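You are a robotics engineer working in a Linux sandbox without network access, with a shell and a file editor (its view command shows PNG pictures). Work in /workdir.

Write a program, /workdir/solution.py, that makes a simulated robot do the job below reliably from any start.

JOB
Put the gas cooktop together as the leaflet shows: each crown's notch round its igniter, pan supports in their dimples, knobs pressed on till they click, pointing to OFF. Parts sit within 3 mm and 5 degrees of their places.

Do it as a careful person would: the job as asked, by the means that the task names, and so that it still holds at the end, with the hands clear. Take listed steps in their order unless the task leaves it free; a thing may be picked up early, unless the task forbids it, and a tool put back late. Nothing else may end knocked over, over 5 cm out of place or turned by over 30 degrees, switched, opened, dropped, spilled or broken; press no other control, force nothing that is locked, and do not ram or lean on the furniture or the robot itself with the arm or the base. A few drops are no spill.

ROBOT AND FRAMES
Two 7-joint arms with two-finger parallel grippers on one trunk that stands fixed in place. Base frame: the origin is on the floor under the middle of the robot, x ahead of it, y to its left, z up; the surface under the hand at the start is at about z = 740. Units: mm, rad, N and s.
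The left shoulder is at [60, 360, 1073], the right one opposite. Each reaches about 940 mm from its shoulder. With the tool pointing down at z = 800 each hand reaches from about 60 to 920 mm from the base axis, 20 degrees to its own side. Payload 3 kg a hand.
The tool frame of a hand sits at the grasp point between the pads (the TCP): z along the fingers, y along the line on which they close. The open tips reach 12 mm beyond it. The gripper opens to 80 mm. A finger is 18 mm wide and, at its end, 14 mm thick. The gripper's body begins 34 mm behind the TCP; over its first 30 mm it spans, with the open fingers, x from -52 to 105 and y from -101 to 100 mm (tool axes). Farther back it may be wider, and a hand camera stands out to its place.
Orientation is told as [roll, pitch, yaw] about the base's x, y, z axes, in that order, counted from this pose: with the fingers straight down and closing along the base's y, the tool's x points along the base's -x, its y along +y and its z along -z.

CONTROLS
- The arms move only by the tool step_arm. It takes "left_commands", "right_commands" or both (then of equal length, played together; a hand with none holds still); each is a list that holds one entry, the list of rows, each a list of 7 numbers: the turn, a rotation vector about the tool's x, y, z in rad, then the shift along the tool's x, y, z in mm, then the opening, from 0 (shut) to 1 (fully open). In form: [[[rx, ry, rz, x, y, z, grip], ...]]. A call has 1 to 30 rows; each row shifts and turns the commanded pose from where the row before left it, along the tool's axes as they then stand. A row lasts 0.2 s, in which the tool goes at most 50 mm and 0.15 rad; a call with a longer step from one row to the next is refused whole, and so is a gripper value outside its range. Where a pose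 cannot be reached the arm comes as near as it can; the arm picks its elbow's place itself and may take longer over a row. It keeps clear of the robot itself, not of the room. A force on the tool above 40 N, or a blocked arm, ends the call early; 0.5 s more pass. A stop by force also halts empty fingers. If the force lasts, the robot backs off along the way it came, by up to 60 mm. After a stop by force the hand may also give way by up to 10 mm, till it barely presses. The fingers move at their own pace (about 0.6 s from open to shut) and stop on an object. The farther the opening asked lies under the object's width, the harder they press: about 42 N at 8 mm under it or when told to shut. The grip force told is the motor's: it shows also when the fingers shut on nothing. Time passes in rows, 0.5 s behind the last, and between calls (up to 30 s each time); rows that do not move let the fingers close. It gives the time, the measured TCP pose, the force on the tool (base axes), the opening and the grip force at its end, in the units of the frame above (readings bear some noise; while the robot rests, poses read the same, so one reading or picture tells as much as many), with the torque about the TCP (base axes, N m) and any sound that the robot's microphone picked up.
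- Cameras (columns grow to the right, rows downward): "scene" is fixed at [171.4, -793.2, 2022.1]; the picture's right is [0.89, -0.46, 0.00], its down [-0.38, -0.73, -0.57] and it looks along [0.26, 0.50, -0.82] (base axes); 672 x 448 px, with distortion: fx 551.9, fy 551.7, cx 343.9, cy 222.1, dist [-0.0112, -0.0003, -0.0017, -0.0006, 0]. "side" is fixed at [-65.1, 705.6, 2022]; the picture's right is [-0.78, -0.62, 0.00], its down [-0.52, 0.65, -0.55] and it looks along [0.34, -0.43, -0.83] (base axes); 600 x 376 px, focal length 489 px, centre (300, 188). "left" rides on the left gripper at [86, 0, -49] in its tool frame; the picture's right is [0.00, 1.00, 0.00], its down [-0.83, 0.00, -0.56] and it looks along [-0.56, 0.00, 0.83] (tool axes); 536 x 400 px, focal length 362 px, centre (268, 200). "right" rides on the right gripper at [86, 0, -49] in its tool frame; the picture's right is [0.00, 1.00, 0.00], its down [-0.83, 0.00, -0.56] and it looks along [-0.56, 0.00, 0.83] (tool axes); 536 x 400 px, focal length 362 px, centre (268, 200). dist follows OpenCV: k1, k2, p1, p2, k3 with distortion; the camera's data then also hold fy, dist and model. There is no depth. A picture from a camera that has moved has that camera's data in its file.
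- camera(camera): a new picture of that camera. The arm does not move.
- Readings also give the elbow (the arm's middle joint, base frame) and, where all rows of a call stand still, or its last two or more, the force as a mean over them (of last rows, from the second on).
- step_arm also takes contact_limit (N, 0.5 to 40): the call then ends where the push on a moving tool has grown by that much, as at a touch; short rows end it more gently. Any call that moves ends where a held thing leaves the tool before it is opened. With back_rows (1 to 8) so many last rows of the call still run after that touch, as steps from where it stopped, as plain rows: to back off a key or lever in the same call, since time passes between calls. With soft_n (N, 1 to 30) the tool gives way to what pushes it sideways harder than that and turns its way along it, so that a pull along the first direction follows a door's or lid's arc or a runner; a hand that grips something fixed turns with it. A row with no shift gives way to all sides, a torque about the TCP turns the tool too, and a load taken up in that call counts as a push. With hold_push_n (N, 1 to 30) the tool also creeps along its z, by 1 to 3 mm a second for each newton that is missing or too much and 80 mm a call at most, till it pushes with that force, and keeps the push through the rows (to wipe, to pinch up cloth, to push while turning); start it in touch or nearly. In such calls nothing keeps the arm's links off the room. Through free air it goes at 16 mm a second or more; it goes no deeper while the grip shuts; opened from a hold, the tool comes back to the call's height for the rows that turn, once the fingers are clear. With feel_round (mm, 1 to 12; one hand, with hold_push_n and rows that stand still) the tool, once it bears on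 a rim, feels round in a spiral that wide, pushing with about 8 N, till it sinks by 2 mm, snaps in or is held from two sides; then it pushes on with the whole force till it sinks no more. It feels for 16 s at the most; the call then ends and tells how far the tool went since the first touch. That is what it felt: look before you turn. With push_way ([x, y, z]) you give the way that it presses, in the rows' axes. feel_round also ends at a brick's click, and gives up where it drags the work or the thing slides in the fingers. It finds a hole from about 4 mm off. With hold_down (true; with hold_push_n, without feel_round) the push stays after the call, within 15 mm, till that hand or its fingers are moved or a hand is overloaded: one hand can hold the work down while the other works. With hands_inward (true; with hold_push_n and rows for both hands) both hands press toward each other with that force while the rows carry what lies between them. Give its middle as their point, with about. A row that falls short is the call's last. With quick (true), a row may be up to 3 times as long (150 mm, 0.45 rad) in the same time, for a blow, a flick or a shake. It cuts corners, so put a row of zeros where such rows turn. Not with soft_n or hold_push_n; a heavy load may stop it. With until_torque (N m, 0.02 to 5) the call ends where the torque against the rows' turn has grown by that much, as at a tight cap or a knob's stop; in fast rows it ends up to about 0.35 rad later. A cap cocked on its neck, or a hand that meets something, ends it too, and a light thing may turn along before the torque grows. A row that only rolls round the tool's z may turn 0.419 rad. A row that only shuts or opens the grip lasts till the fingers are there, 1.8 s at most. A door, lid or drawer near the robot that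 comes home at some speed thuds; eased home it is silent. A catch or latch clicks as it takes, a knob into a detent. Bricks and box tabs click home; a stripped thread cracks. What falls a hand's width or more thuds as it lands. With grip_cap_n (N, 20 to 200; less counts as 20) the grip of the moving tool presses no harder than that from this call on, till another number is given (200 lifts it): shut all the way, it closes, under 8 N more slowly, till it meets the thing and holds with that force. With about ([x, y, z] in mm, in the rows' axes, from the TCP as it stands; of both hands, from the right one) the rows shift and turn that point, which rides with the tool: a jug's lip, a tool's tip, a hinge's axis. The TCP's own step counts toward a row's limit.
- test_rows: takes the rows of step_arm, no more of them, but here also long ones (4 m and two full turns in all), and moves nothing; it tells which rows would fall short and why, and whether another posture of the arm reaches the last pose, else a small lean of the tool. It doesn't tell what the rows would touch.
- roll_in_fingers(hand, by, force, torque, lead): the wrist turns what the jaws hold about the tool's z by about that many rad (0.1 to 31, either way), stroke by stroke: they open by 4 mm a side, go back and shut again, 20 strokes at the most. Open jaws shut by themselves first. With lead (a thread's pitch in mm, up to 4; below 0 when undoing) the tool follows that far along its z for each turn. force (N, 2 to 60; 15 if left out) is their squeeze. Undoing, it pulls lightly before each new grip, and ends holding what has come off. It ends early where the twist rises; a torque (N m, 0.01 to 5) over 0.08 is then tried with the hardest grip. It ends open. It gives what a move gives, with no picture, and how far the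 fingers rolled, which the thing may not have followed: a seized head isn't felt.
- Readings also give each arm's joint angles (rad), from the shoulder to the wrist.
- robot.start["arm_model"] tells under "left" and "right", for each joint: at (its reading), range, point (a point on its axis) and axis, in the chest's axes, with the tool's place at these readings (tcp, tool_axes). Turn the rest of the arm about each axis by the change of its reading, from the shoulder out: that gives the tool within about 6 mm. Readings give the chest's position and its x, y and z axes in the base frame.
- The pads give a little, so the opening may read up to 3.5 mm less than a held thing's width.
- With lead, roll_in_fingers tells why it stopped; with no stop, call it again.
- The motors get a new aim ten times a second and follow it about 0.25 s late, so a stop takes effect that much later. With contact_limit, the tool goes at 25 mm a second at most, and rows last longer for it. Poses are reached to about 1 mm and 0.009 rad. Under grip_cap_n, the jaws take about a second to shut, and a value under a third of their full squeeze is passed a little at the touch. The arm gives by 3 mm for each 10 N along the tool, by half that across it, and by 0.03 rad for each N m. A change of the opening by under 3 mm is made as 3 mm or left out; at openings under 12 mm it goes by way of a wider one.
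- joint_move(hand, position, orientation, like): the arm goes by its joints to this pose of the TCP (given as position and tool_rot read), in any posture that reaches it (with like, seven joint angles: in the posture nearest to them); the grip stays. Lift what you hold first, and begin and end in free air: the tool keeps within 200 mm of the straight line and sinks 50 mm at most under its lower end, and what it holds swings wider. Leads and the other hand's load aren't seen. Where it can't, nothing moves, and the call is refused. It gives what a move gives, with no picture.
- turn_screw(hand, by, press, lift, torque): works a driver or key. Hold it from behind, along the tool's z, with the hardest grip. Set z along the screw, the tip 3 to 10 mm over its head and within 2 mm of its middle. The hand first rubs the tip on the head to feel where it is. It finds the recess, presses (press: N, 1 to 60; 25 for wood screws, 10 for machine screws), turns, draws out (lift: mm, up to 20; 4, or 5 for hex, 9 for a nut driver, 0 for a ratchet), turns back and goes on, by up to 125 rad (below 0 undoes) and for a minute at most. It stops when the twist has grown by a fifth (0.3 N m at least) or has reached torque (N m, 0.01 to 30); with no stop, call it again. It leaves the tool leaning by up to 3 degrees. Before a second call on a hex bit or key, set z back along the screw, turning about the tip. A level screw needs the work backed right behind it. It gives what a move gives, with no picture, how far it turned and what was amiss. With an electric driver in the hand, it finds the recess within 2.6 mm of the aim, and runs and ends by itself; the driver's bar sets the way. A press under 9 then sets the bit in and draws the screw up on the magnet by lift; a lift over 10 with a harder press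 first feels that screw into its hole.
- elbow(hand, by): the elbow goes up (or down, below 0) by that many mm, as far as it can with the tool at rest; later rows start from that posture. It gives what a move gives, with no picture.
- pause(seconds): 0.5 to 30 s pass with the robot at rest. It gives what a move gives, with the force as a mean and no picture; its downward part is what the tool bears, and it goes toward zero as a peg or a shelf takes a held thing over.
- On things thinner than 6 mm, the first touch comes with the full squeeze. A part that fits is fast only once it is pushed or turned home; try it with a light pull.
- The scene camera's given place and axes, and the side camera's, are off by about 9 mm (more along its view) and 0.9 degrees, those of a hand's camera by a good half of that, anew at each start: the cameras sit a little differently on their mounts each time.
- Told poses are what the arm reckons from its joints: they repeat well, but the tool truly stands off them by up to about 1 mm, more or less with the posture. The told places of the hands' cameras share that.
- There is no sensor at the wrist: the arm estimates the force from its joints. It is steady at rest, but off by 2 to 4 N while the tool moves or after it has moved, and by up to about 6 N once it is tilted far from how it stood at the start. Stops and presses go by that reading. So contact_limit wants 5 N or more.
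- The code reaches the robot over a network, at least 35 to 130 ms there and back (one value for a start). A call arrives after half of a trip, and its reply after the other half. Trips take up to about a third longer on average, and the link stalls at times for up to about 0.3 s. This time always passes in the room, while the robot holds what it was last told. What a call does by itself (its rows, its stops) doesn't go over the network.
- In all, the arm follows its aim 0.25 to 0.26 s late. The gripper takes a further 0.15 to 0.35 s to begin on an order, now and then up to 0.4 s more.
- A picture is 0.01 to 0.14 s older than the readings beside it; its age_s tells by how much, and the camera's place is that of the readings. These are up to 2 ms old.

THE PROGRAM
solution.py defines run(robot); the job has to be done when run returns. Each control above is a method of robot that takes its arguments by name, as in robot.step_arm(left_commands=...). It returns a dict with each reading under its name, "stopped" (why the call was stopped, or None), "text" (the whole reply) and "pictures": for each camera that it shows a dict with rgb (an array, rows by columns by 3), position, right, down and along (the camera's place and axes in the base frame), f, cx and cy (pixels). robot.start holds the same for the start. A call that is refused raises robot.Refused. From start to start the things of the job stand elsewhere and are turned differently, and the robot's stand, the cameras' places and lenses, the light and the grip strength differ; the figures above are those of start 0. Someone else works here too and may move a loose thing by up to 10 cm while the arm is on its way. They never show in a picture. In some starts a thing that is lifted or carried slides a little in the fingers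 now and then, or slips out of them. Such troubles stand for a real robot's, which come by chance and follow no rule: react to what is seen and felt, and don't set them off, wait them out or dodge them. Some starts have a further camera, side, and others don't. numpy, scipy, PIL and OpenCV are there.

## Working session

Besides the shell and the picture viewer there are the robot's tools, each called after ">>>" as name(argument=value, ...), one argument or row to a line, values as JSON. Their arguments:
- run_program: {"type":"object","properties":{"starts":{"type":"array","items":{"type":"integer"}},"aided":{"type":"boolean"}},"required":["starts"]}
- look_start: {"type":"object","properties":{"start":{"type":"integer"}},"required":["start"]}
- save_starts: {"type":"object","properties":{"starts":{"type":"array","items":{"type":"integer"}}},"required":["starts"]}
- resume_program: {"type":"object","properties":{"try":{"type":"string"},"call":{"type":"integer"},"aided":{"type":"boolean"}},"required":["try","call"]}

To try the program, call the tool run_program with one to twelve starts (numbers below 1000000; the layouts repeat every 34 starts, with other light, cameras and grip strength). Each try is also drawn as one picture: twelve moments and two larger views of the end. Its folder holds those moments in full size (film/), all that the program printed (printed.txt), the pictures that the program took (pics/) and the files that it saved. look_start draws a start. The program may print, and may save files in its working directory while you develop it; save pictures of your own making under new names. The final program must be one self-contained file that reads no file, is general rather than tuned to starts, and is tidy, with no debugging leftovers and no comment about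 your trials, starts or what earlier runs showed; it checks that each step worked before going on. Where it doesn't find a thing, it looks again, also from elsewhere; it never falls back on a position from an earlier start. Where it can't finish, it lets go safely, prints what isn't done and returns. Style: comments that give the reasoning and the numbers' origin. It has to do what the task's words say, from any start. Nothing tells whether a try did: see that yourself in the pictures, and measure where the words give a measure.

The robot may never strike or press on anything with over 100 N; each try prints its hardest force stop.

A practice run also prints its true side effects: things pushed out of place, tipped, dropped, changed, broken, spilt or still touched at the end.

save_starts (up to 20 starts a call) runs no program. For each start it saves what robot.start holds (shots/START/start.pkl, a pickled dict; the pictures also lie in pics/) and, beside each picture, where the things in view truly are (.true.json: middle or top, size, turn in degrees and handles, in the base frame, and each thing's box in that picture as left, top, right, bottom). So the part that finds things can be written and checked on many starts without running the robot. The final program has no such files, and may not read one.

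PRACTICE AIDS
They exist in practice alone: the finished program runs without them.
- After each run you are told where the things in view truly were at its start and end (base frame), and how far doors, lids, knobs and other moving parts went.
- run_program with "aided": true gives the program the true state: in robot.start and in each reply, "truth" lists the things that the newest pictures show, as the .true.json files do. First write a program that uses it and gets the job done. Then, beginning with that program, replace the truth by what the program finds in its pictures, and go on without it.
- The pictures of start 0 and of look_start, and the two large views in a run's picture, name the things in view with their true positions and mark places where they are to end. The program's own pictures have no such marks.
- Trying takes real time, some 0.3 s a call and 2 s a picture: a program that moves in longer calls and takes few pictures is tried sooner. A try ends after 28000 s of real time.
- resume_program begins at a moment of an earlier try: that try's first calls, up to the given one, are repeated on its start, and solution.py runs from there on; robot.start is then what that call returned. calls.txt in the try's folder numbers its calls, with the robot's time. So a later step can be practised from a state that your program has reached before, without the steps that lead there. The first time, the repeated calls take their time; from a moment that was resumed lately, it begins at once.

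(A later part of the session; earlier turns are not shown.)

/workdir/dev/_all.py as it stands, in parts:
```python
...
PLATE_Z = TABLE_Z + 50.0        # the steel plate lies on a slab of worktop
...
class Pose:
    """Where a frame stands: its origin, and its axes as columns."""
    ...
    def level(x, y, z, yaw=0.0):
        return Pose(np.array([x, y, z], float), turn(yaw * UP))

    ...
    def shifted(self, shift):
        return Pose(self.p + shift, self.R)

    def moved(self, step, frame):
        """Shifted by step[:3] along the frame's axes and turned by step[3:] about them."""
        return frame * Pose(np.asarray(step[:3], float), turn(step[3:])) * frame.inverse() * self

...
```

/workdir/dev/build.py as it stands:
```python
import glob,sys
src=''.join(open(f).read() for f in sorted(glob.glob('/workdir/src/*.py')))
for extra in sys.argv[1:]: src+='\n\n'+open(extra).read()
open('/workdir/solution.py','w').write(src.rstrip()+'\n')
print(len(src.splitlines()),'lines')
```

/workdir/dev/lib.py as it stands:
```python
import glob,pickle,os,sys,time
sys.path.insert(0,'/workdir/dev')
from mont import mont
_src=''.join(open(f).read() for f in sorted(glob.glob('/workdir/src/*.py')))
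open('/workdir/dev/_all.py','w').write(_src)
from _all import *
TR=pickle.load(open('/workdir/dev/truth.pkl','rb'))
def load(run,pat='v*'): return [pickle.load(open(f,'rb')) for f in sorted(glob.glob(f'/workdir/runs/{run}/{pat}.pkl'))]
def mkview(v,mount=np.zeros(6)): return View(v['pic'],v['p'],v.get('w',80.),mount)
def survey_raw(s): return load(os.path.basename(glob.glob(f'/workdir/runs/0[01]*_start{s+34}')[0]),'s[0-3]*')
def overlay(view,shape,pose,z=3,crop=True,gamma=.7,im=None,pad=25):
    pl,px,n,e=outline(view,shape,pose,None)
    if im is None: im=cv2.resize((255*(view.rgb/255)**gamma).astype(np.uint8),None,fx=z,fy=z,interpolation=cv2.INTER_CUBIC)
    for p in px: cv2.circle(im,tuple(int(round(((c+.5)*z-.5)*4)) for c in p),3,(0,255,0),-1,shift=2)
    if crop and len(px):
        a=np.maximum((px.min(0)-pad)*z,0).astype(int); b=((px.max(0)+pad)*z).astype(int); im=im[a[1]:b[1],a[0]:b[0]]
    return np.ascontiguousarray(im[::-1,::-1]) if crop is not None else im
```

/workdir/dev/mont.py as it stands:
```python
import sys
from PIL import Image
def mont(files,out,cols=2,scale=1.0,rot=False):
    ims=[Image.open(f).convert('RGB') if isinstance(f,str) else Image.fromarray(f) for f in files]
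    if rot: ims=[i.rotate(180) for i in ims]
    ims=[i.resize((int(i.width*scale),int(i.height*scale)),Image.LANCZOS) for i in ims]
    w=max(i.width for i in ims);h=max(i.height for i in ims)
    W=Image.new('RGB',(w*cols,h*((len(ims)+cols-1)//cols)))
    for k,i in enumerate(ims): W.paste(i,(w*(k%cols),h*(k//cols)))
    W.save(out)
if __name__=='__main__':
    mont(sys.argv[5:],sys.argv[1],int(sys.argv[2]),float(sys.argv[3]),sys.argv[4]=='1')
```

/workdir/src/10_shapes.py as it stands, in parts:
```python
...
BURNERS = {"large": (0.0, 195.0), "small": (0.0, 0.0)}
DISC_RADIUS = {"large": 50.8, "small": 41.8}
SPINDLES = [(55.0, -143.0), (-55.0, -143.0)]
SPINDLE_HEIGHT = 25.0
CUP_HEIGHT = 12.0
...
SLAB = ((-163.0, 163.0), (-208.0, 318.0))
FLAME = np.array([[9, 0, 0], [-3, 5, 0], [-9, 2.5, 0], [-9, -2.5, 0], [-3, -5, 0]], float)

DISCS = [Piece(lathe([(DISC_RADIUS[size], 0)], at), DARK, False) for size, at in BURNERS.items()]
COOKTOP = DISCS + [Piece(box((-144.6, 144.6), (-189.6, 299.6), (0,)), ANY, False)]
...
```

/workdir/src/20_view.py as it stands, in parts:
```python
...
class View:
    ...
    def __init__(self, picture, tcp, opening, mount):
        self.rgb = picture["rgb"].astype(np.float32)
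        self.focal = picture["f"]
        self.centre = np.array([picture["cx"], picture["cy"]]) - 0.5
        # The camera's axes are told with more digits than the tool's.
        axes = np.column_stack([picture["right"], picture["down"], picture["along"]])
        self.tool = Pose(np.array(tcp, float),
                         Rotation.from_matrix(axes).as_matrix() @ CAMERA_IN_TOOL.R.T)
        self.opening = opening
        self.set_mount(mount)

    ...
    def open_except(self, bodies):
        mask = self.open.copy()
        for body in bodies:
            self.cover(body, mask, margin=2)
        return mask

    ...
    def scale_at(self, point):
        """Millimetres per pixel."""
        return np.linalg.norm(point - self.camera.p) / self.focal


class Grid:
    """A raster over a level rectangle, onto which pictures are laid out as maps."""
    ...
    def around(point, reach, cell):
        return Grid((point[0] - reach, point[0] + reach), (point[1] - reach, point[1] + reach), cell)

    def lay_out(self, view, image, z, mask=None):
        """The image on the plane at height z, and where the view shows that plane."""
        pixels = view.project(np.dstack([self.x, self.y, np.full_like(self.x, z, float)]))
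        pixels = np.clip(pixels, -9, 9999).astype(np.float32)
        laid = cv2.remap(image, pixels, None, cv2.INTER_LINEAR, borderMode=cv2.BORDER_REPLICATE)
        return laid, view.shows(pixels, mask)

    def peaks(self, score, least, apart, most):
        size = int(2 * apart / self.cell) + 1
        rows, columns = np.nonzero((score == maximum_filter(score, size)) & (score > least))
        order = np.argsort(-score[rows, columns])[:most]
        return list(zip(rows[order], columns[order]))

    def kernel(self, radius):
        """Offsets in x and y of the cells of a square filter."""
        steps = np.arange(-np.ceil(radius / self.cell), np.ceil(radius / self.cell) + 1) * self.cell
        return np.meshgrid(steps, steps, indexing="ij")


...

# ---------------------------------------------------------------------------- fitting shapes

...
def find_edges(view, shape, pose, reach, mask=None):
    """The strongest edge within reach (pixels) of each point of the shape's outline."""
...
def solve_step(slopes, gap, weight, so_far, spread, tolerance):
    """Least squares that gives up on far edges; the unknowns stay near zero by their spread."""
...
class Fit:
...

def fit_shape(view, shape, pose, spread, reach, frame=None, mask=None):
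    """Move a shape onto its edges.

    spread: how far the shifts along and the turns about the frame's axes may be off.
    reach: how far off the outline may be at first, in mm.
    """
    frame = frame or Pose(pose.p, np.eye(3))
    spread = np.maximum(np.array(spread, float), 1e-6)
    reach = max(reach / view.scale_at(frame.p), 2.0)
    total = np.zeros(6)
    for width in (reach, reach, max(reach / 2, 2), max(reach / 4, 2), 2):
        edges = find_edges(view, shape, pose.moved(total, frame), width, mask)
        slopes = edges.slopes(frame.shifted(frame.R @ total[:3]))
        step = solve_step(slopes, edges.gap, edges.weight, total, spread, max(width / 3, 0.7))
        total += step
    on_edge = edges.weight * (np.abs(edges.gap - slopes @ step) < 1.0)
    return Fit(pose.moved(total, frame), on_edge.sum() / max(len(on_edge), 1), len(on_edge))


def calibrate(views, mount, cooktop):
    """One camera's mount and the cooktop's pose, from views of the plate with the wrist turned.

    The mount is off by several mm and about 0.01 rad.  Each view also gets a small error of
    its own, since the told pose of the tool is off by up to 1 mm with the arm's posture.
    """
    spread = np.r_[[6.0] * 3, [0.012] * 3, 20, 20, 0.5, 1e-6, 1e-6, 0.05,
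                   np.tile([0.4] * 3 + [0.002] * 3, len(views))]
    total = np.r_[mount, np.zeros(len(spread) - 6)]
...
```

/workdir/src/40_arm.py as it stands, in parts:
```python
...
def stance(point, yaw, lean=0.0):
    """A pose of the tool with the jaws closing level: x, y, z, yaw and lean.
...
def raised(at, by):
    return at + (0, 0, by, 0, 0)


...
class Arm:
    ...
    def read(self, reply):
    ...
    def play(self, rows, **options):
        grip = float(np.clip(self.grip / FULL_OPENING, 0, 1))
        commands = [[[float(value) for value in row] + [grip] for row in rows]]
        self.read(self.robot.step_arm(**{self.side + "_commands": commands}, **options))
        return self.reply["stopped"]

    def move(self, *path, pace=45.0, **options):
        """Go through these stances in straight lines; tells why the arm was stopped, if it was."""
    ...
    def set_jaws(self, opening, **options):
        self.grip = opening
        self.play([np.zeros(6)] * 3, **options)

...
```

View /workdir/runs/012_start1/film.png

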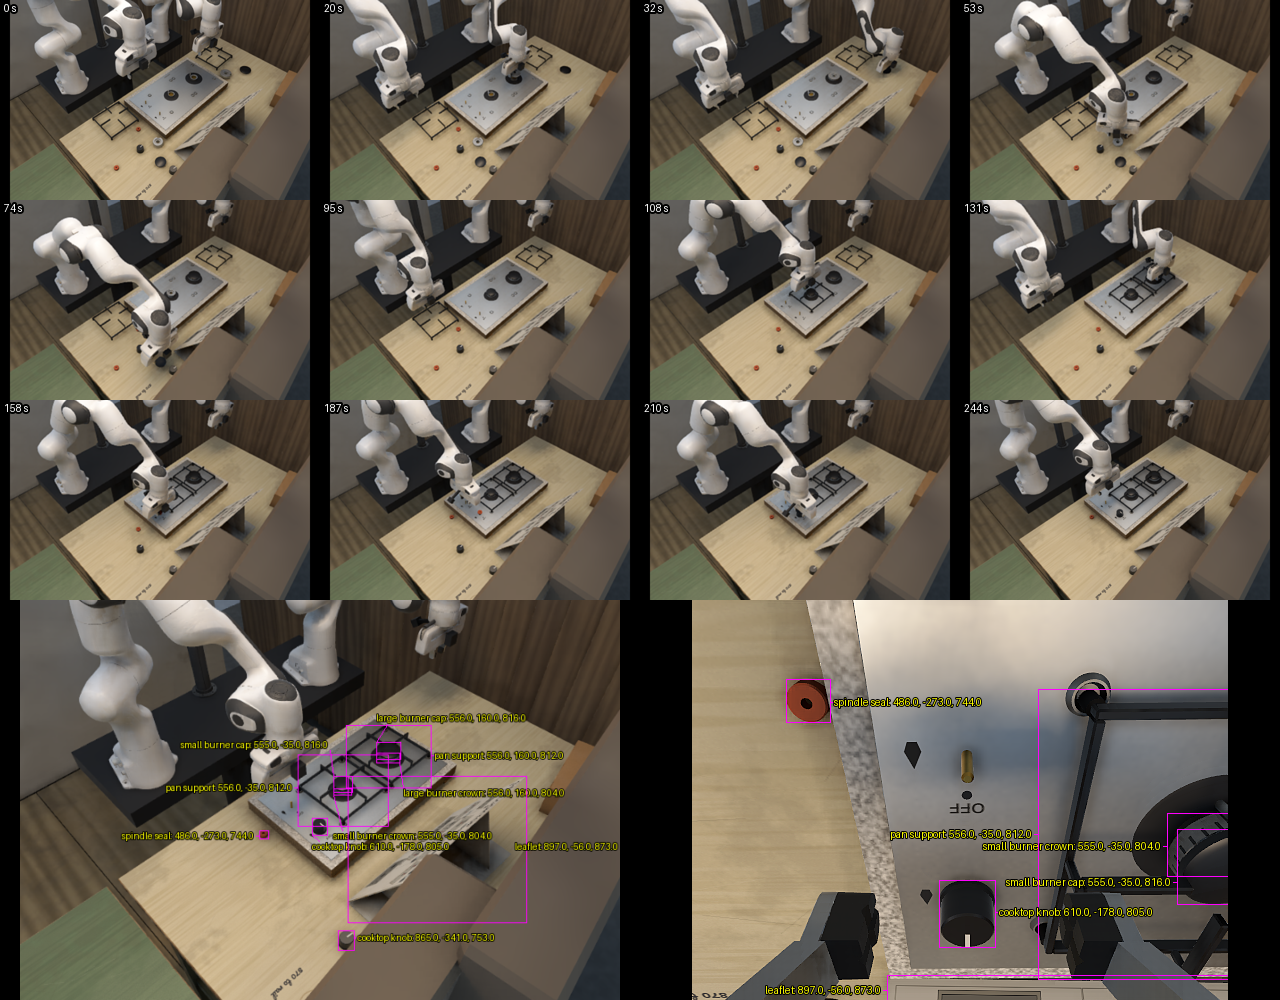

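```bash
cd /workdir && cat > /tmp/a.py <<'E'
import sys; sys.path.insert(0,'/workdir/dev')
from lib import *
ims=[]
for v in load('012_start1','g[1-7]')+load('012_start1','i[1-7]'):
    im=v['pic']['rgb'][150:400,118:418]; ims.append(np.ascontiguousarray((255*(im/255)**.7).astype(np.uint8)))
    print(v['p'],[ (t['name'],t['centre'],t['tilt']) for t in v['truth'] if 'seal' in t['name'] or 'knob' in t['name']])
mont(ims,'/workdir/v/a.png',4,1.5,True)
E
python /tmp/a.py; cat runs/012_start1/calls.txt | head -20; ls runs/012_start1 | head -30
```

```text
[ 666.1 -519.3  753.8] [('spindle seal', [667.0, -519.0, 744.0], 0), ('spindle seal', [573.0, -300.0, 744.0], 0), ('cooktop knob', [865.0, -341.0, 753.0], 0), ('cooktop knob', [673.0, -375.0, 753.0], 0)]
[ 667.6 -518.5  864.1] [('spindle seal', [668.0, -518.0, 855.0], 0), ('spindle seal', [573.0, -300.0, 744.0], 0), ('cooktop knob', [865.0, -341.0, 753.0], 0), ('cooktop knob', [673.0, -375.0, 753.0], 0)]
[ 611.5 -177.9  833.8] [('spindle seal', [612.0, -178.0, 824.0], 0), ('spindle seal', [573.0, -300.0, 744.0], 0), ('cooktop knob', [865.0, -341.0, 753.0], 0), ('cooktop knob', [673.0, -375.0, 753.0], 0)]
[ 611.2 -177.8  826.7] [('spindle seal', [612.0, -178.0, 817.0], 1), ('spindle seal', [573.0, -300.0, 744.0], 0), ('cooktop knob', [865.0, -341.0, 753.0], 0), ('cooktop knob', [673.0, -375.0, 753.0], 0)]
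[ 611.4 -177.9  819.4] [('spindle seal', [611.0, -178.0, 813.0], 20), ('spindle seal', [573.0, -300.0, 744.0], 0), ('cooktop knob', [865.0, -341.0, 753.0], 0), ('cooktop knob', [673.0, -375.0, 753.0], 0)]
[ 610.3 -177.8  817.4] [('spindle seal', [611.0, -178.0, 813.0], 19), ('spindle seal', [573.0, -300.0, 744.0], 0), ('cooktop knob', [865.0, -341.0, 753.0], 0), ('cooktop knob', [673.0, -375.0, 753.0], 0)]
[ 611.  -178.7  900. ] [('spindle seal', [611.0, -178.0, 813.0], 19), ('spindle seal', [573.0, -300.0, 744.0], 0), ('cooktop knob', [865.0, -341.0, 753.0], 0), ('cooktop knob', [673.0, -375.0, 753.0], 0)]
[ 672.8 -374.6  763.6] [('spindle seal', [611.0, -178.0, 813.0], 19), ('spindle seal', [486.0, -273.0, 744.0], 0), ('cooktop knob', [865.0, -341.0, 753.0], 0), ('cooktop knob', [673.0, -375.0, 753.0], 0)]
[ 673.  -375.3  874.5] [('spindle seal', [611.0, -178.0, 813.0], 19), ('spindle seal', [486.0, -273.0, 744.0], 0), ('cooktop knob', [865.0, -341.0, 753.0], 0), ('cooktop knob', [673.0, -375.0, 864.0], 0)]
[ 611.6 -178.4  843.9] [('spindle seal', [611.0, -178.0, 813.0], 19), ('spindle seal', [486.0, -273.0, 744.0], 0), ('cooktop knob', [865.0, -341.0, 753.0], 0), ('cooktop knob', [611.0, -179.0, 833.0], 0)]
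[ 610.9 -178.2  817.1] [('spindle seal', [610.0, -178.0, 794.0], 0), ('spindle seal', [486.0, -273.0, 744.0], 0), ('cooktop knob', [865.0, -341.0, 753.0], 0), ('cooktop knob', [610.0, -178.0, 806.0], 0)]
[ 610.6 -177.9  815.5] [('spindle seal', [610.0, -178.0, 794.0], 0), ('spindle seal', [486.0, -273.0, 744.0], 0), ('cooktop knob', [865.0, -341.0, 753.0], 0), ('cooktop knob', [610.0, -178.0, 805.0], 0)]
[ 610.3 -178.5  828.5] [('spindle seal', [610.0, -178.0, 794.0], 0), ('spindle seal', [486.0, -273.0, 744.0], 0), ('cooktop knob', [865.0, -341.0, 753.0], 0), ('cooktop knob', [610.0, -178.0, 805.0], 0)]
[ 611.1 -177.4  900. ] [('spindle seal', [610.0, -178.0, 794.0], 0), ('spindle seal', [486.0, -273.0, 744.0], 0), ('cooktop knob', [865.0, -341.0, 753.0], 0), ('cooktop knob', [610.0, -178.0, 805.0], 0)]
1 2.4 s step_arm
2 8.5 s step_arm
3 8.6 s camera
4 10.3 s step_arm
5 10.3 s camera
6 12.3 s step_arm
7 14.2 s step_arm
8 14.3 s camera
9 19.7 s step_arm
10 19.7 s camera
11 22.4 s step_arm
12 22.4 s camera
13 23.8 s step_arm
14 25.1 s step_arm
15 25.3 s camera
16 26.6 s step_arm
17 26.7 s camera
18 30.0 s step_arm
19 30.1 s camera
20 31.8 s step_arm
a0.pkl
a1.pkl
a2.pkl
a3.pkl
a4.pkl
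a6.pkl
a7.pkl
b0.pkl
b1.pkl
b2.pkl
b3.pkl
b4.pkl
b6.pkl
b7.pkl
c0.pkl
c1.pkl
c2.pkl
c3.pkl
c4.pkl
c6.pkl
c7.pkl
calls.txt
d0.pkl
d1.pkl
d2.pkl
d3.pkl
d4.pkl
d6.pkl
d7.pkl
e0.pkl
```

View /workdir/v/a.png

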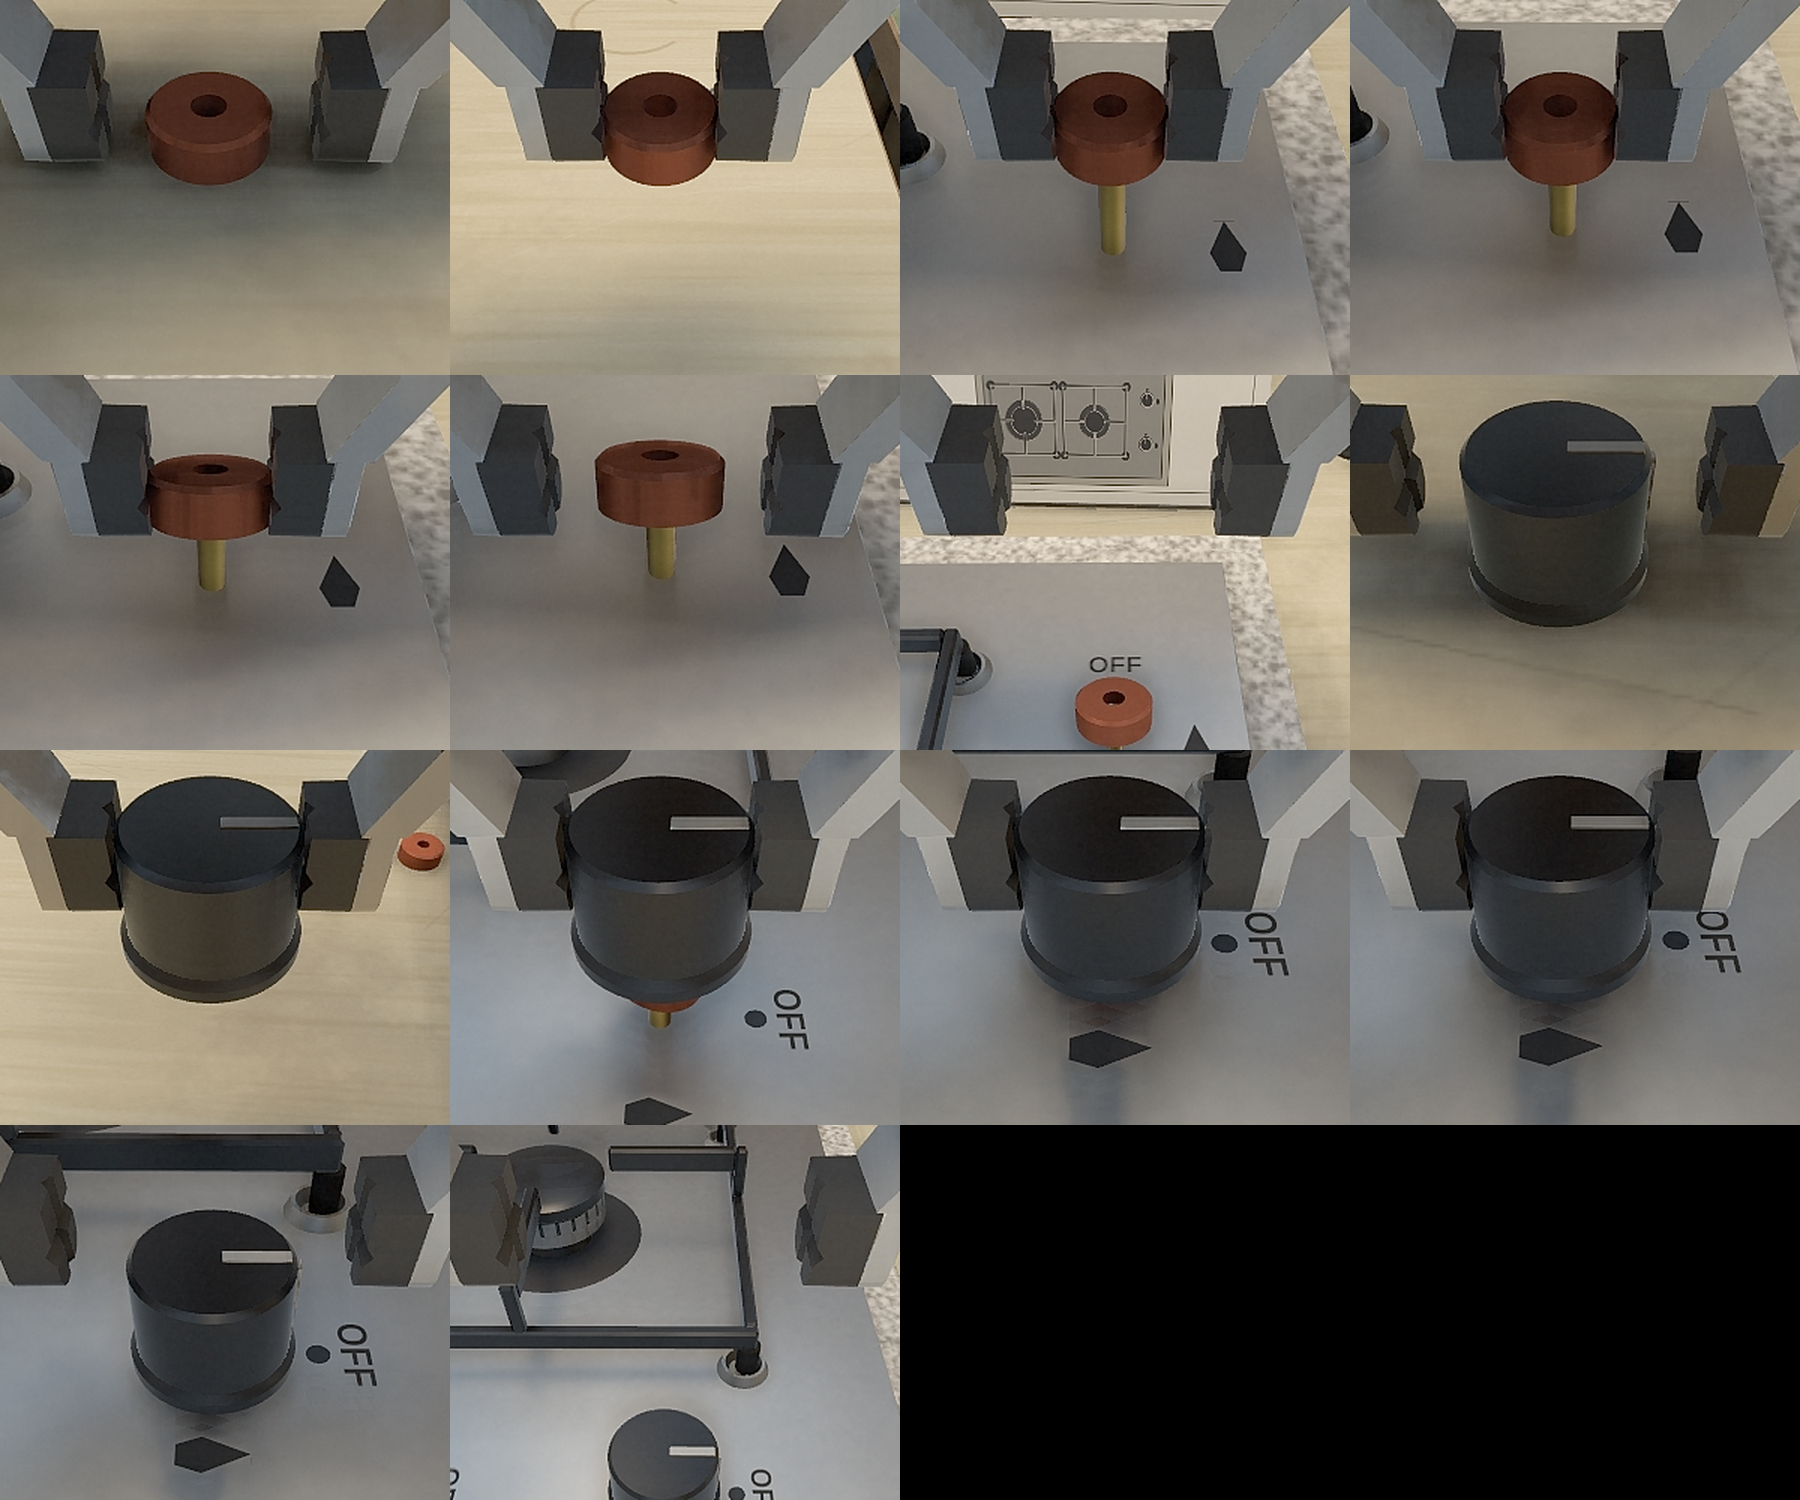

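```bash
cd /workdir
awk '{printf "%s:%s ", $1, substr($4,1,1)}' runs/012_start1/calls.txt; echo; python - <<'E'
import pickle,glob,os
fs=sorted(glob.glob('/workdir/runs/012_start1/*.pkl'))
order='acbdfeghij'
fs.sort(key=lambda f:(order.index(os.path.basename(f)[0]),f))
cams=[l.split()[0] for l in open('/workdir/runs/012_start1/calls.txt') if 'camera' in l]
print([(os.path.basename(f)[:2],c) for f,c in zip(fs,cams)])
E
```

```text
1:s 2:s 3:c 4:s 5:c 6:s 7:s 8:c 9:s 10:c 11:s 12:c 13:s 14:s 15:c 16:s 17:c 18:s 19:c 20:s 21:c 22:s 23:s 24:c 25:s 26:c 27:s 28:c 29:s 30:s 31:c 32:s 33:c 34:s 35:s 36:c 37:s 38:c 39:s 40:s 41:c 42:s 43:c 44:s 45:c 46:s 47:s 48:c 49:s 50:c 51:s 52:c 53:s 54:c 55:s 56:s 57:c 58:s 59:c 60:s 61:c 62:s 63:s 64:c 65:s 66:c 67:s 68:c 69:s 70:c 71:s 72:s 73:c 74:s 75:c 76:s 77:c 78:s 79:s 80:c 81:s 82:c 83:s 84:s 85:c 86:s 87:c 88:s 89:s 90:c 91:s 92:c 93:s 94:c 95:s 96:s 97:c 98:s 99:c 100:s 101:s 102:c 103:s 104:c 105:s 106:s 107:c 108:s 109:c 110:s 111:c 112:s 113:s 114:c 115:s 116:s 117:c 118:s 119:c 120:s 121:c 122:s 123:c 124:s 125:s 126:c 127:s 128:c 129:s 130:c 131:s 132:s 133:c 134:s 135:s 136:c 137:s 138:c 139:s 140:c 141:s 142:c 143:s 144:s 145:c 146:s 147:c 148:s 149:c 150:s 151:s 152:c 153:s 154:s 155:c 156:s 157:c 158:s 159:c 160:s 161:c 162:s 163:s 164:c 165:s 166:c 167:s 168:c 169:s 170:s 171:c 172:s 173:s 174:c 175:s 176:c 
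[('a0', '3'), ('a1', '5'), ('a2', '8'), ('a3', '10'), ('a4', '12'), ('a6', '15'), ('a7', '17'), ('c0', '19'), ('c1', '21'), ('c2', '24'), ('c3', '26'), ('c4', '28'), ('c6', '31'), ('c7', '33'), ('b0', '36'), ('b1', '38'), ('b2', '41'), ('b3', '43'), ('b4', '45'), ('b6', '48'), ('b7', '50'), ('d0', '52'), ('d1', '54'), ('d2', '57'), ('d3', '59'), ('d4', '61'), ('d6', '64'), ('d7', '66'), ('f0', '68'), ('f1', '70'), ('f2', '73'), ('f3', '75'), ('f4', '77'), ('f6', '80'), ('f7', '82'), ('e0', '85'), ('e1', '87'), ('e2', '90'), ('e3', '92'), ('e4', '94'), ('e6', '97'), ('e7', '99'), ('g0', '102'), ('g1', '104'), ('g2', '107'), ('g3', '109'), ('g4', '111'), ('g5', '114'), ('g6', '117'), ('g7', '119'), ('h0', '121'), ('h1', '123'), ('h2', '126'), ('h3', '128'), ('h4', '130'), ('h5', '133'), ('h6', '136'), ('h7', '138'), ('i0', '140'), ('i1', '142'), ('i2', '145'), ('i3', '147'), ('i4', '149'), ('i5', '152'), ('i6', '155'), ('i7', '157'), ('j0', '159'), ('j1', '161'), ('j2', '164'), ('j3', '166'), ('j4', '168'), ('j5', '171'), ('j6', '174'), ('j7', '176')]
```

```bash
cd /workdir && cat > dev/dbg.py <<'E'
import pickle
def snap(A,name):
    c=A.robot.camera(camera=A.side)
    pickle.dump(dict(pic=c['pictures'][A.side],p=A.tool.p,R=A.tool.R,w=A.opening,truth=c.get('truth'),side=A.side,at=A.at),open(name+'.pkl','wb'))
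    return c
def say(A,tag):
    r=A.reply
    print(tag,np.round(A.at[:3],1),np.round(np.degrees(A.at[3:]),1),'f',A.force,'w',A.opening,r[A.side+'_finger_force'],str(r['stopped'])[:40],[ (k,str(r[k])[:200]) for k in r if not k.startswith(('left','right','chest','stopped')) and k not in('text','pictures','truth','time')])
def tr(c,name): print('   ',[(t['centre'],t['tilt']) for t in c['truth'] if name in t['name']])
E
cat > dev/exp2.py <<'E'
def run(robot):
    A=Arm(robot,'right'); A.grip=0
    A.set_jaws(0,grip_cap_n=200)
    # seal is ~0.9 mm ahead of the TCP
    c0=np.array([609.7,-178.2,832.])
    for k,(dx,dy,feel) in enumerate([(0,0,0),(.6,0,0),(-.6,0,0),(0,.6,0),(0,-.6,0),(0,1.1,0),(-1.2,0,0),(1.5,0,1),(0,2.5,1),(-2,-2,1)]):
        h=stance(c0+(dx,dy,0),0)
        A.move(raised(h,8),pace=10); A.move(raised(h,4),pace=10);  A.move(h,pace=10); say(A,'hover %s %s'%(dx,dy)); tr(snap(A,'p%d0'%k),'seal')
        A.move(raised(h,-22),pace=2,contact_limit=5); say(A,'  down'); tr(snap(A,'p%d1'%k),'seal')
        if feel and A.at[2]>820:
            A.play([np.zeros(6)]*10,hold_push_n=6,feel_round=4); say(A,'  feel'); tr(snap(A,'p%d2'%k),'seal')
        A.move(stance([*A.at[:2],845],0),pace=5)
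E
python dev/build.py dev/dbg.py dev/exp2.py
```

```text
535 lines
```

>>> resume_program(
  try="runs/012_start1",
  call=108,
  aided=true,
)

```text
start 1: the program ran to its end; ended at 248 s after 77 calls; force stops 0; side effects: gh seal0 is still touched; picture: runs/013_start1/film.png
truly, at the start (base frame, mm): large burner crown middle [647.0, 366.0, 751.0], turned 107.0 degrees; large burner cap middle [712.0, 493.0, 746.0], turned 80.0 degrees; pan support middle [490.0, 450.0, 762.0], turned -88.0 degrees; spindle seal middle [667.0, -519.0, 744.0], turned 164.0 degrees; small burner crown middle [707.0, -287.0, 751.0], turned -140.0 degrees; small burner cap middle [792.0, -351.0, 746.0], turned 173.0 degrees; pan support middle [442.0, -349.0, 762.0], turned 178.0 degrees; spindle seal middle [573.0, -300.0, 744.0], turned 50.0 degrees; cooktop knob middle [865.0, -341.0, 753.0], turned -7.0 degrees; cooktop knob middle [673.0, -375.0, 753.0], turned 4.0 degrees; leaflet middle [897.0, -56.0, 873.0], turned -92.0 degrees
truly, at the end (base frame, mm): large burner crown middle [556.0, 160.0, 804.0], turned -89.0 degrees; large burner cap middle [556.0, 160.0, 816.0], turned 79.0 degrees; pan support middle [556.0, 160.0, 812.0], turned -90.0 degrees; spindle seal middle [609.0, -179.0, 836.0], turned 163.0 degrees; small burner crown middle [555.0, -35.0, 804.0], turned -90.0 degrees; small burner cap middle [555.0, -35.0, 816.0], turned 172.0 degrees; pan support middle [556.0, -35.0, 812.0], turned 180.0 degrees; spindle seal middle [573.0, -300.0, 744.0], turned 50.0 degrees; cooktop knob middle [865.0, -341.0, 753.0], turned -7.0 degrees; cooktop knob middle [673.0, -375.0, 753.0], turned 4.0 degrees; leaflet middle [897.0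, -56.0, 873.0], turned -92.0 degrees
7 -0.7] w 22.2 43.9 stopped in row 11 (right hand): the forc []
    [([610.0, -178.0, 806.0], 0), ([573.0, -300.0, 744.0], 0)]
hover 0 1.1 [ 608.9 -177.   831.9] [ 0.  -0.1] f [2.1 0.3 0.3] w 22.2 43.7 None []
    [([609.0, -177.0, 823.0], 0), ([573.0, -300.0, 744.0], 0)]
  down [ 609.7 -176.9  825.7] [ 0.  -0.1] f [ 2.6  0.1 -0.1] w 22.2 44.0 stopped in row 6 (right hand): the force []
    [([610.0, -177.0, 816.0], 0), ([573.0, -300.0, 744.0], 0)]
hover -1.2 0 [ 608.3 -177.6  832.1] [ 0.  -0.1] f [ 1.7 -0.2  1.5] w 22.2 44.0 None []
    [([609.0, -178.0, 822.0], 1), ([573.0, -300.0, 744.0], 0)]
  down [ 609.1 -177.9  825.4] [ 0.  -0.1] f [1.2 0.9 0.4] w 22.2 44.2 stopped in row 6 (right hand): the force []
    [([609.0, -178.0, 816.0], 0), ([573.0, -300.0, 744.0], 0)]
hover 1.5 0 [ 611.7 -177.7  831.9] [ 0.  -0.1] f [ 1.3  1.  -0.3] w 22.2 43.7 None []
    [([612.0, -178.0, 823.0], 0), ([573.0, -300.0, 744.0], 0)]
  down [ 611.6 -177.5  826.9] [ 0.  -0.1] f [ 2.3  0.5 -1. ] w 22.2 43.5 stopped in row 5 (right hand): the force []
    [([612.0, -178.0, 818.0], 0), ([573.0, -300.0, 744.0], 0)]
  feel [ 609.4 -178.3  803.8] [-0.1  0.1] f [ 2.3 -0.1  1.2] w 22.2 43.6 stopped in row 10 (right hand): it sank  [('the right tool went since the first touch', '[-2.3, -0.7, -23.3]')]
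    [([610.0, -178.0, 795.0], 0), ([573.0, -300.0, 744.0], 0)]
hover 0 2.5 [ 610.3 -176.2  831.6] [0.3 0.1] f [ 0.2 -0.2  0.6] w 22.2 44.0 None []
    [([611.0, -176.0, 822.0], 0), ([573.0, -300.0, 744.0], 0)]
  down [ 610.2 -176.1  826.7] [0.3 0.1] f [ 1.1 -0.9  0. ] w 22.2 43.6 stopped in row 5 (right hand): the force []
    [([611.0, -176.0, 818.0], 0), ([573.0, -300.0, 744.0], 0)]
  feel [ 609.1 -177.7  803.7] [ 0.2 -0. ] f [ 1.5 -1.6  1.7] w 22.2 43.5 stopped in row 10 (right hand): it sank  [('the right tool went since the first touch', '[-1.0, -1.7, -23.1]')]
    [([610.0, -178.0, 794.0], 0), ([573.0, -300.0, 744.0], 0)]
hover -2 -2 [ 608.3 -180.7  831.7] [0.2 0.3] f [ 1.3  0.2 -0.2] w 22.2 43.6 None []
    [([609.0, -181.0, 822.0], 0), ([573.0, -300.0, 744.0], 0)]
  down [ 607.9 -180.   827.8] [ 0.2 -0. ] f [1.6 0.5 0.8] w 22.2 44.0 stopped in row 5 (right hand): the force []
    [([608.0, -180.0, 818.0], 0), ([573.0, -300.0, 744.0], 0)]
  feel [ 609.2 -178.3  803.7] [ 0.2 -0. ] f [ 1.4 -0.3  2.8] w 22.2 43.9 stopped in row 10 (right hand): it sank  [('the right tool went since the first touch', '[1.3, 1.8, -24.1]')]
    [([610.0, -178.0, 794.0], 0), ([573.0, -300.0, 744.0], 0)]
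```

```bash
cd /workdir && head -22 runs/013_start1/printed.txt | cut -c1-130
```

```text
hover 0 0 [ 609.2 -178.6  831.9] [ 0. -0.] f [ 1.1 -1.7  0.7] w 20.3 40.5 None []
    [([610.0, -179.0, 823.0], 0), ([573.0, -300.0, 744.0], 0)]
  down [ 609.4 -178.3  809.9] [ 0. -0.] f [ 1.8 -0.2  0.9] w 22.2 43.6 None []
    [([610.0, -178.0, 800.0], 0), ([573.0, -300.0, 744.0], 0)]
hover 0.6 0 [ 610.4 -178.   832.4] [ 0.  -0.1] f [1.  0.  0.7] w 22.2 43.7 None []
    [([611.0, -178.0, 823.0], 0), ([573.0, -300.0, 744.0], 0)]
  down [ 610.4 -178.   825.4] [ 0.  -0.2] f [ 1.2 -0.5  0.6] w 22.2 44.3 stopped in row 6 (right hand): the force []
    [([611.0, -178.0, 816.0], 0), ([573.0, -300.0, 744.0], 0)]
hover -0.6 0 [ 608.8 -178.   831.9] [0.4 0.2] f [1.1 0.3 0.7] w 22.2 43.6 None []
    [([609.0, -178.0, 823.0], 0), ([573.0, -300.0, 744.0], 0)]
  down [ 609.8 -178.3  810. ] [-0.1 -0.2] f [ 1.7 -0.2  1.2] w 22.2 43.6 None []
    [([610.0, -178.0, 801.0], 0), ([573.0, -300.0, 744.0], 0)]
hover 0 0.6 [ 609.9 -178.7  831.6] [ 0.4 -0.2] f [ 2.3 -0.6 -0.4] w 22.2 43.4 None []
    [([610.0, -179.0, 822.0], 0), ([573.0, -300.0, 744.0], 0)]
  down [ 609.6 -177.6  810. ] [-0.1  0.2] f [ 1.7 -2.5  0.9] w 22.2 44.5 None []
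    [([610.0, -178.0, 801.0], 0), ([573.0, -300.0, 744.0], 0)]
hover 0 -0.6 [ 609.5 -178.   832.3] [0.4 0.2] f [2.6 0.6 0.3] w 22.2 44.1 None []
    [([610.0, -178.0, 823.0], 0), ([573.0, -300.0, 744.0], 0)]
  down [ 609.3 -178.4  815.2] [-0.1 -0.2] f [-0.1  1.7 -0.7] w 22.2 43.9 stopped in row 11 (right hand): the forc []
    [([610.0, -178.0, 806.0], 0), ([573.0, -300.0, 744.0], 0)]
hover 0 1.1 [ 608.9 -177.   831.9] [ 0.  -0.1] f [2.1 0.3 0.3] w 22.2 43.7 None []
    [([609.0, -177.0, 823.0], 0), ([573.0, -300.0, 744.0], 0)]
```

```bash
cd /workdir
python - <<'E'
import re
s=open('/workdir/src/20_view.py').read()
old=s[s.index('def fit_shape('):s.index('def calibrate(')]
new='''def fit_shape(views, shape, pose, spread, reach, frame=None, screens=()):
    """Move a shape onto its edges.

    spread: how far the shifts along and the turns about the frame's axes may be off.
    reach: how far off the outline may be at first, in mm.
    screens: the corners of convex bodies that hide what is behind them.
    """
    frame = frame or Pose(pose.p, np.eye(3))
    spread = np.maximum(np.array(spread, float), 1e-6)
    reach = max(reach / views[0].scale_at(frame.p), 2.0)
    masks = [view.open_except(screens) for view in views]
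    total = np.zeros(6)
    for width in (reach, reach, max(reach / 2, 2), max(reach / 4, 2), 2):
        edges = [find_edges(view, shape, pose.moved(total, frame), width, mask)
                 for view, mask in zip(views, masks)]
        slopes = np.vstack([edge.slopes(frame.shifted(frame.R @ total[:3])) for edge in edges])
        gap, weight = np.hstack([(edge.gap, edge.weight) for edge in edges])
        step = solve_step(slopes, gap, weight, total, spread, max(width / 3, 0.7))
        total += step
    on_edge = weight * (np.abs(gap - slopes @ step) < 1.0)
    return Fit(pose.moved(total, frame), on_edge.sum() / max(len(on_edge), 1), len(on_edge))


'''
s=s.replace(old,new)
old=s[s.index('    def kernel(self'):s.index('# ---------------------------------------------------------------------------- fitting')]
new='''    def point(self, cell, z):
        return np.array([self.x[cell], self.y[cell], z])

    def offsets(self, radius):
        """x and y of the cells of a square filter."""
        steps = np.arange(-np.ceil(radius / self.cell), np.ceil(radius / self.cell) + 1) * self.cell
        return np.meshgrid(steps, steps, indexing="ij")

    def ring(self, inner, outer):
        distance = np.hypot(*self.offsets(outer))
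        return (distance >= inner) & (distance <= outer)


def mean_under(kernel, image, shown, least=0.4):
    """The mean of the shown cells under the kernel; NaN where too small a share is shown."""
    kernel = (kernel / kernel.sum()).astype(np.float32)
    total, share = (cv2.filter2D(np.float32(layer), -1, kernel, borderType=cv2.BORDER_CONSTANT)
                    for layer in (image * shown, shown))
    return np.where(share > least, total / np.maximum(share, least), np.nan)


'''
s=s.replace(old,new)
s=s.replace('''        size = int(2 * apart / self.cell) + 1
''','''        score = np.nan_to_num(score, nan=-np.inf)
        size = int(2 * apart / self.cell) + 1
''')
s=s.replace('''        self.focal = picture["f"]
''','''        # Logarithms make contrasts independent of the exposure.  Layers: brightness,
        # red over green, blue over red.
        red, green, blue = np.log(cv2.GaussianBlur(self.rgb, (0, 0), 0.7) + 8).transpose(2, 0, 1)
        self.tones = np.dstack([(red + green + blue) / 3, red - green, blue - red])
        self.focal = picture["f"]
''')
open('/workdir/src/20_view.py','w').write(s)
s=open('/workdir/src/10_shapes.py').read()
s=s.replace("FLAME = np.array([[9, 0, 0], [-3, 5, 0], [-9, 2.5, 0], [-9, -2.5, 0], [-3, -5, 0]], float)","FLAME = np.array([[8.2, 0, 0], [-3, 5, 0], [-8.2, 2.5, 0], [-8.2, -2.5, 0], [-3, -5, 0]])").replace("SPINDLE_HEIGHT = 25.0","SPINDLE_HEIGHT = 24.4")
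open('/workdir/src/10_shapes.py','w').write(s)
E
cat > src/30_find.py <<'E'
# ---------------------------------------------------------------------------- finding things

ON_LEVEL = (20, 20, 0, 0, 0, 0.1)       # spread of a first guess that lies on a known level


def find_cooktop(view):
    """The plate, by its two black discs."""
    grid = Grid.around(view.camera.p, 560, 3.0)
    laid, shown = grid.lay_out(view, view.tones[..., 0], PLATE_Z)
    spots = {}
    for size, radius in DISC_RADIUS.items():
        contrast = (mean_under(grid.ring(radius + 4, radius + 16), laid, shown)
                    - mean_under(grid.ring(radius - 14, radius - 3), laid, shown))
        spots[size] = [grid.point(cell, PLATE_Z) for cell in grid.peaks(contrast, 0.35, 40, 6)]
    fits = []
    for small, large in product(spots["small"], spots["large"]):
        x, y, _ = large - small
        if abs(np.hypot(x, y) - BURNERS["large"][1]) < 15 and y > abs(x):
            # An uncalibrated camera sees the level several mm off, hence the freedom in z.
            fit = fit_shape([view], DISCS, Pose.level(*small, np.arctan2(-x, y)), (20, 20, 10, 0, 0, 0.1), 9)
            fits.append(fit_shape([view], COOKTOP, fit.pose, (3, 3, 5, 0.01, 0.01, 0.02), 4))
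    return max((fit for fit in fits if fit.match > 0.5), key=lambda fit: fit.match * fit.count, default=None)


E
cat > /tmp/a.py <<'E'
import sys; sys.path.insert(0,'/workdir/dev')
from lib import *
CK={}
for s in range(34):
    raw=survey_raw(s); vs=[mkview(v) for v in raw]
    t=time.time(); fs=[find_cooktop(v) for v in vs]; t=time.time()-t
    best=max((f for f in fs if f),key=lambda f:f.match*f.count)
    ck=Pose.level(*best.pose.p[:2],790,best.pose.yaw)
    mL,fL=calibrate([vs[k] for k in (0,2,4,6)],np.zeros(6),ck)
    mR,fR=calibrate([vs[k] for k in (1,3,5,7)],np.zeros(6),ck)
    CK[s]=(mL,mR,fL.pose,fR.pose)
    L=[x for x in TR[s] if x['name']=='leaflet']
    print(s,' '.join('%.2f'%f.match if f else ' -- ' for f in fs),np.round(fL.pose.p,0)[:2],np.round(fR.pose.p-fL.pose.p,0)[:2],'%.1f %.2f %.2f'%(np.degrees(fL.pose.yaw),fL.match,fR.match),'%.1fs'%t,[(np.round(x['centre'][:2]-fL.pose.p[:2]),x['yaw']+90) for x in L])
pickle.dump(CK,open('/workdir/dev/ck.pkl','wb'))
E
python /tmp/a.py
```

```text
0 0.96  --  0.99  --   --  0.96  --  0.97 [505. -34.] [ 2. -2.] 0.0 0.97 0.97 0.6s [(array([366.,   7.]), 4.0)]
1 0.94  --  0.99  --   --  0.97  --  0.96 [552. -34.] [ 1. -1.] -0.1 0.96 0.96 0.6s [(array([345., -22.]), -2.0)]
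2 0.97  --   --   --   --   --  0.99  --  [406. 269.] [-4. -7.] 0.0 0.98 0.51 0.5s [(array([287.,  52.]), -3.0)]
3 0.95  --   --   --   --  0.99  --  0.95 [ 560. -139.] [-4.  8.] -0.2 0.97 0.98 0.5s [(array([317.,  67.]), 12.0)]
4 0.99  --   --   --   --   --   --  0.98 [403. -32.] [ 2. -6.] -0.0 0.98 0.98 0.5s [(array([342.,  99.]), -7.0)]
5 0.95  --  1.00  --   --   --   --  0.94 [504. -36.] [-2. -1.] 0.0 0.97 0.95 0.5s [(array([351.,  79.]), -6.0)]
6 0.91  --  0.99  --   --   --   --   --  [504.  61.] [1. 4.] -0.0 0.94 0.96 0.6s [(array([351.,  88.]), -18.0)]
7 0.94  --  1.00  --   --   --   --  0.93 [504. -36.] [1. 2.] -0.0 0.96 0.93 0.6s [(array([334.,  92.]), 12.0)]
8 0.95  --  1.00  --   --   --   --  0.97 [504. -34.] [-3.  1.] -0.1 0.96 0.97 0.5s [(array([325., 106.]), -15.0)]
9 0.96  --  1.00  --   --  0.93  --  0.92 [552. -84.] [3. 4.] -0.0 0.97 0.93 0.5s [(array([322.,  88.]), -12.0)]
10 0.99  --   --   --   --   --   --  0.96 [456.  16.] [ 1. -4.] 0.0 0.98 0.96 0.5s [(array([345.,  17.]), -6.0)]
11 0.97  --  1.00  --   --   --   --  0.95 [505. -38.] [-0.  6.] -0.0 0.99 0.95 0.6s [(array([279.,  77.]), -3.0)]
12 0.95  --  1.00  --   --  0.97  --  0.98 [553. -85.] [2. 3.] -0.0 0.97 0.98 0.5s []
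13 0.96  --   --   --   --   --   --   --  [402.  63.] [-0. -4.] 0.1 0.97 0.97 0.5s [(array([319.,  78.]), -7.0)]
14 0.95  --  0.98  --   --  0.97  --  0.97 [554.  11.] [-2.  5.] 0.0 0.97 0.97 0.6s [(array([306.,  14.]), -2.0)]
15 0.98  --   --   --   --   --   --   --  [402.  66.] [-1. -6.] 0.1 0.98 0.96 0.4s [(array([366., 110.]), 13.0)]
16 0.99  --   --   --   --  0.98  --  0.96 [ 504. -134.] [ 1. -2.] -0.1 0.98 0.96 0.5s [(array([324.,  83.]), 0.0)]
17 0.98  --   --   --   --   --   --   --  [401.  65.] [ 5. -9.] -0.0 0.98 0.96 0.5s [(array([368.,  68.]), -18.0)]
18 0.96  --  1.00  --   --  0.96  --  0.98 [504. -80.] [1. 0.] 0.0 0.98 0.98 0.5s [(array([350.,  46.]), -4.0)]
19 0.96  --   --   --   --   --   --  0.94 [ 507. -135.] [-4. -5.] 0.1 0.97 0.96 0.5s [(array([349., 134.]), -6.0)]
20 0.97  --   --   --   --   --  1.00  --  [407. 267.] [ 4. -3.] -0.0 0.99 0.55 0.5s [(array([366.,  42.]), 3.0)]
21 0.97  --   --   --   --   --   --  0.96 [456.  14.] [ 0. -0.] 0.0 0.97 0.94 0.5s [(array([368.,  85.]), -2.0)]
22 0.96  --   --   --   --  0.94  --  0.96 [ 504. -136.] [ 2. -1.] 0.1 0.97 0.96 0.5s [(array([359., 112.]), -7.0)]
23 0.99  --   --   --   --   --   --  0.97 [458. -81.] [-4. -8.] -0.0 0.99 0.98 0.5s [(array([300.,  65.]), -12.0)]
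24  --   --  0.99  --   --  0.97  --  0.98 [605. -34.] [ 2. -4.] -0.1 0.99 0.97 0.5s []
25 0.99  --   --   --   --   --   --  0.95 [452.  19.] [ 4. -5.] -0.0 0.99 0.95 0.5s [(array([345., 123.]), -1.0)]
26 0.92  --  0.99  --   --   --   --   --  [501.  63.] [ 2. -4.] -0.0 0.95 0.93 0.5s [(array([325., 102.]), -2.0)]
27 0.99  --   --   --   --   --   --  0.96 [450. -90.] [5. 1.] -0.0 0.99 0.97 0.5s [(array([359., 112.]), -3.0)]
28 0.98  --   --   --   --   --   --  0.97 [454.  16.] [5. 1.] 0.0 0.99 0.96 0.5s [(array([271.,  87.]), 0.0)]
29 0.95  --  0.99  --   --  0.97  --   --  [608.  15.] [-5. -3.] 0.0 0.98 0.96 0.5s [(array([323., 125.]), 15.0)]
30 0.96  --   --   --   --   --   --  0.95 [452.   9.] [2. 8.] 0.0 0.96 0.95 0.5s [(array([287.,  40.]), -4.0)]
31 0.97  --   --   --   --   --   --  0.93 [451.  11.] [2. 1.] -0.1 0.97 0.94 0.5s [(array([332.,  94.]), 12.0)]
32 0.94  --  0.99  --   --   --   --   --  [505.  68.] [-0. -4.] -0.1 0.96 0.96 0.5s [(array([297.,  71.]), -10.0)]
33 0.98  --   --   --   --   --   --  0.98 [404. -34.] [3. 1.] 0.0 0.98 0.98 0.6s [(array([290.,   5.]), -4.0)]
```

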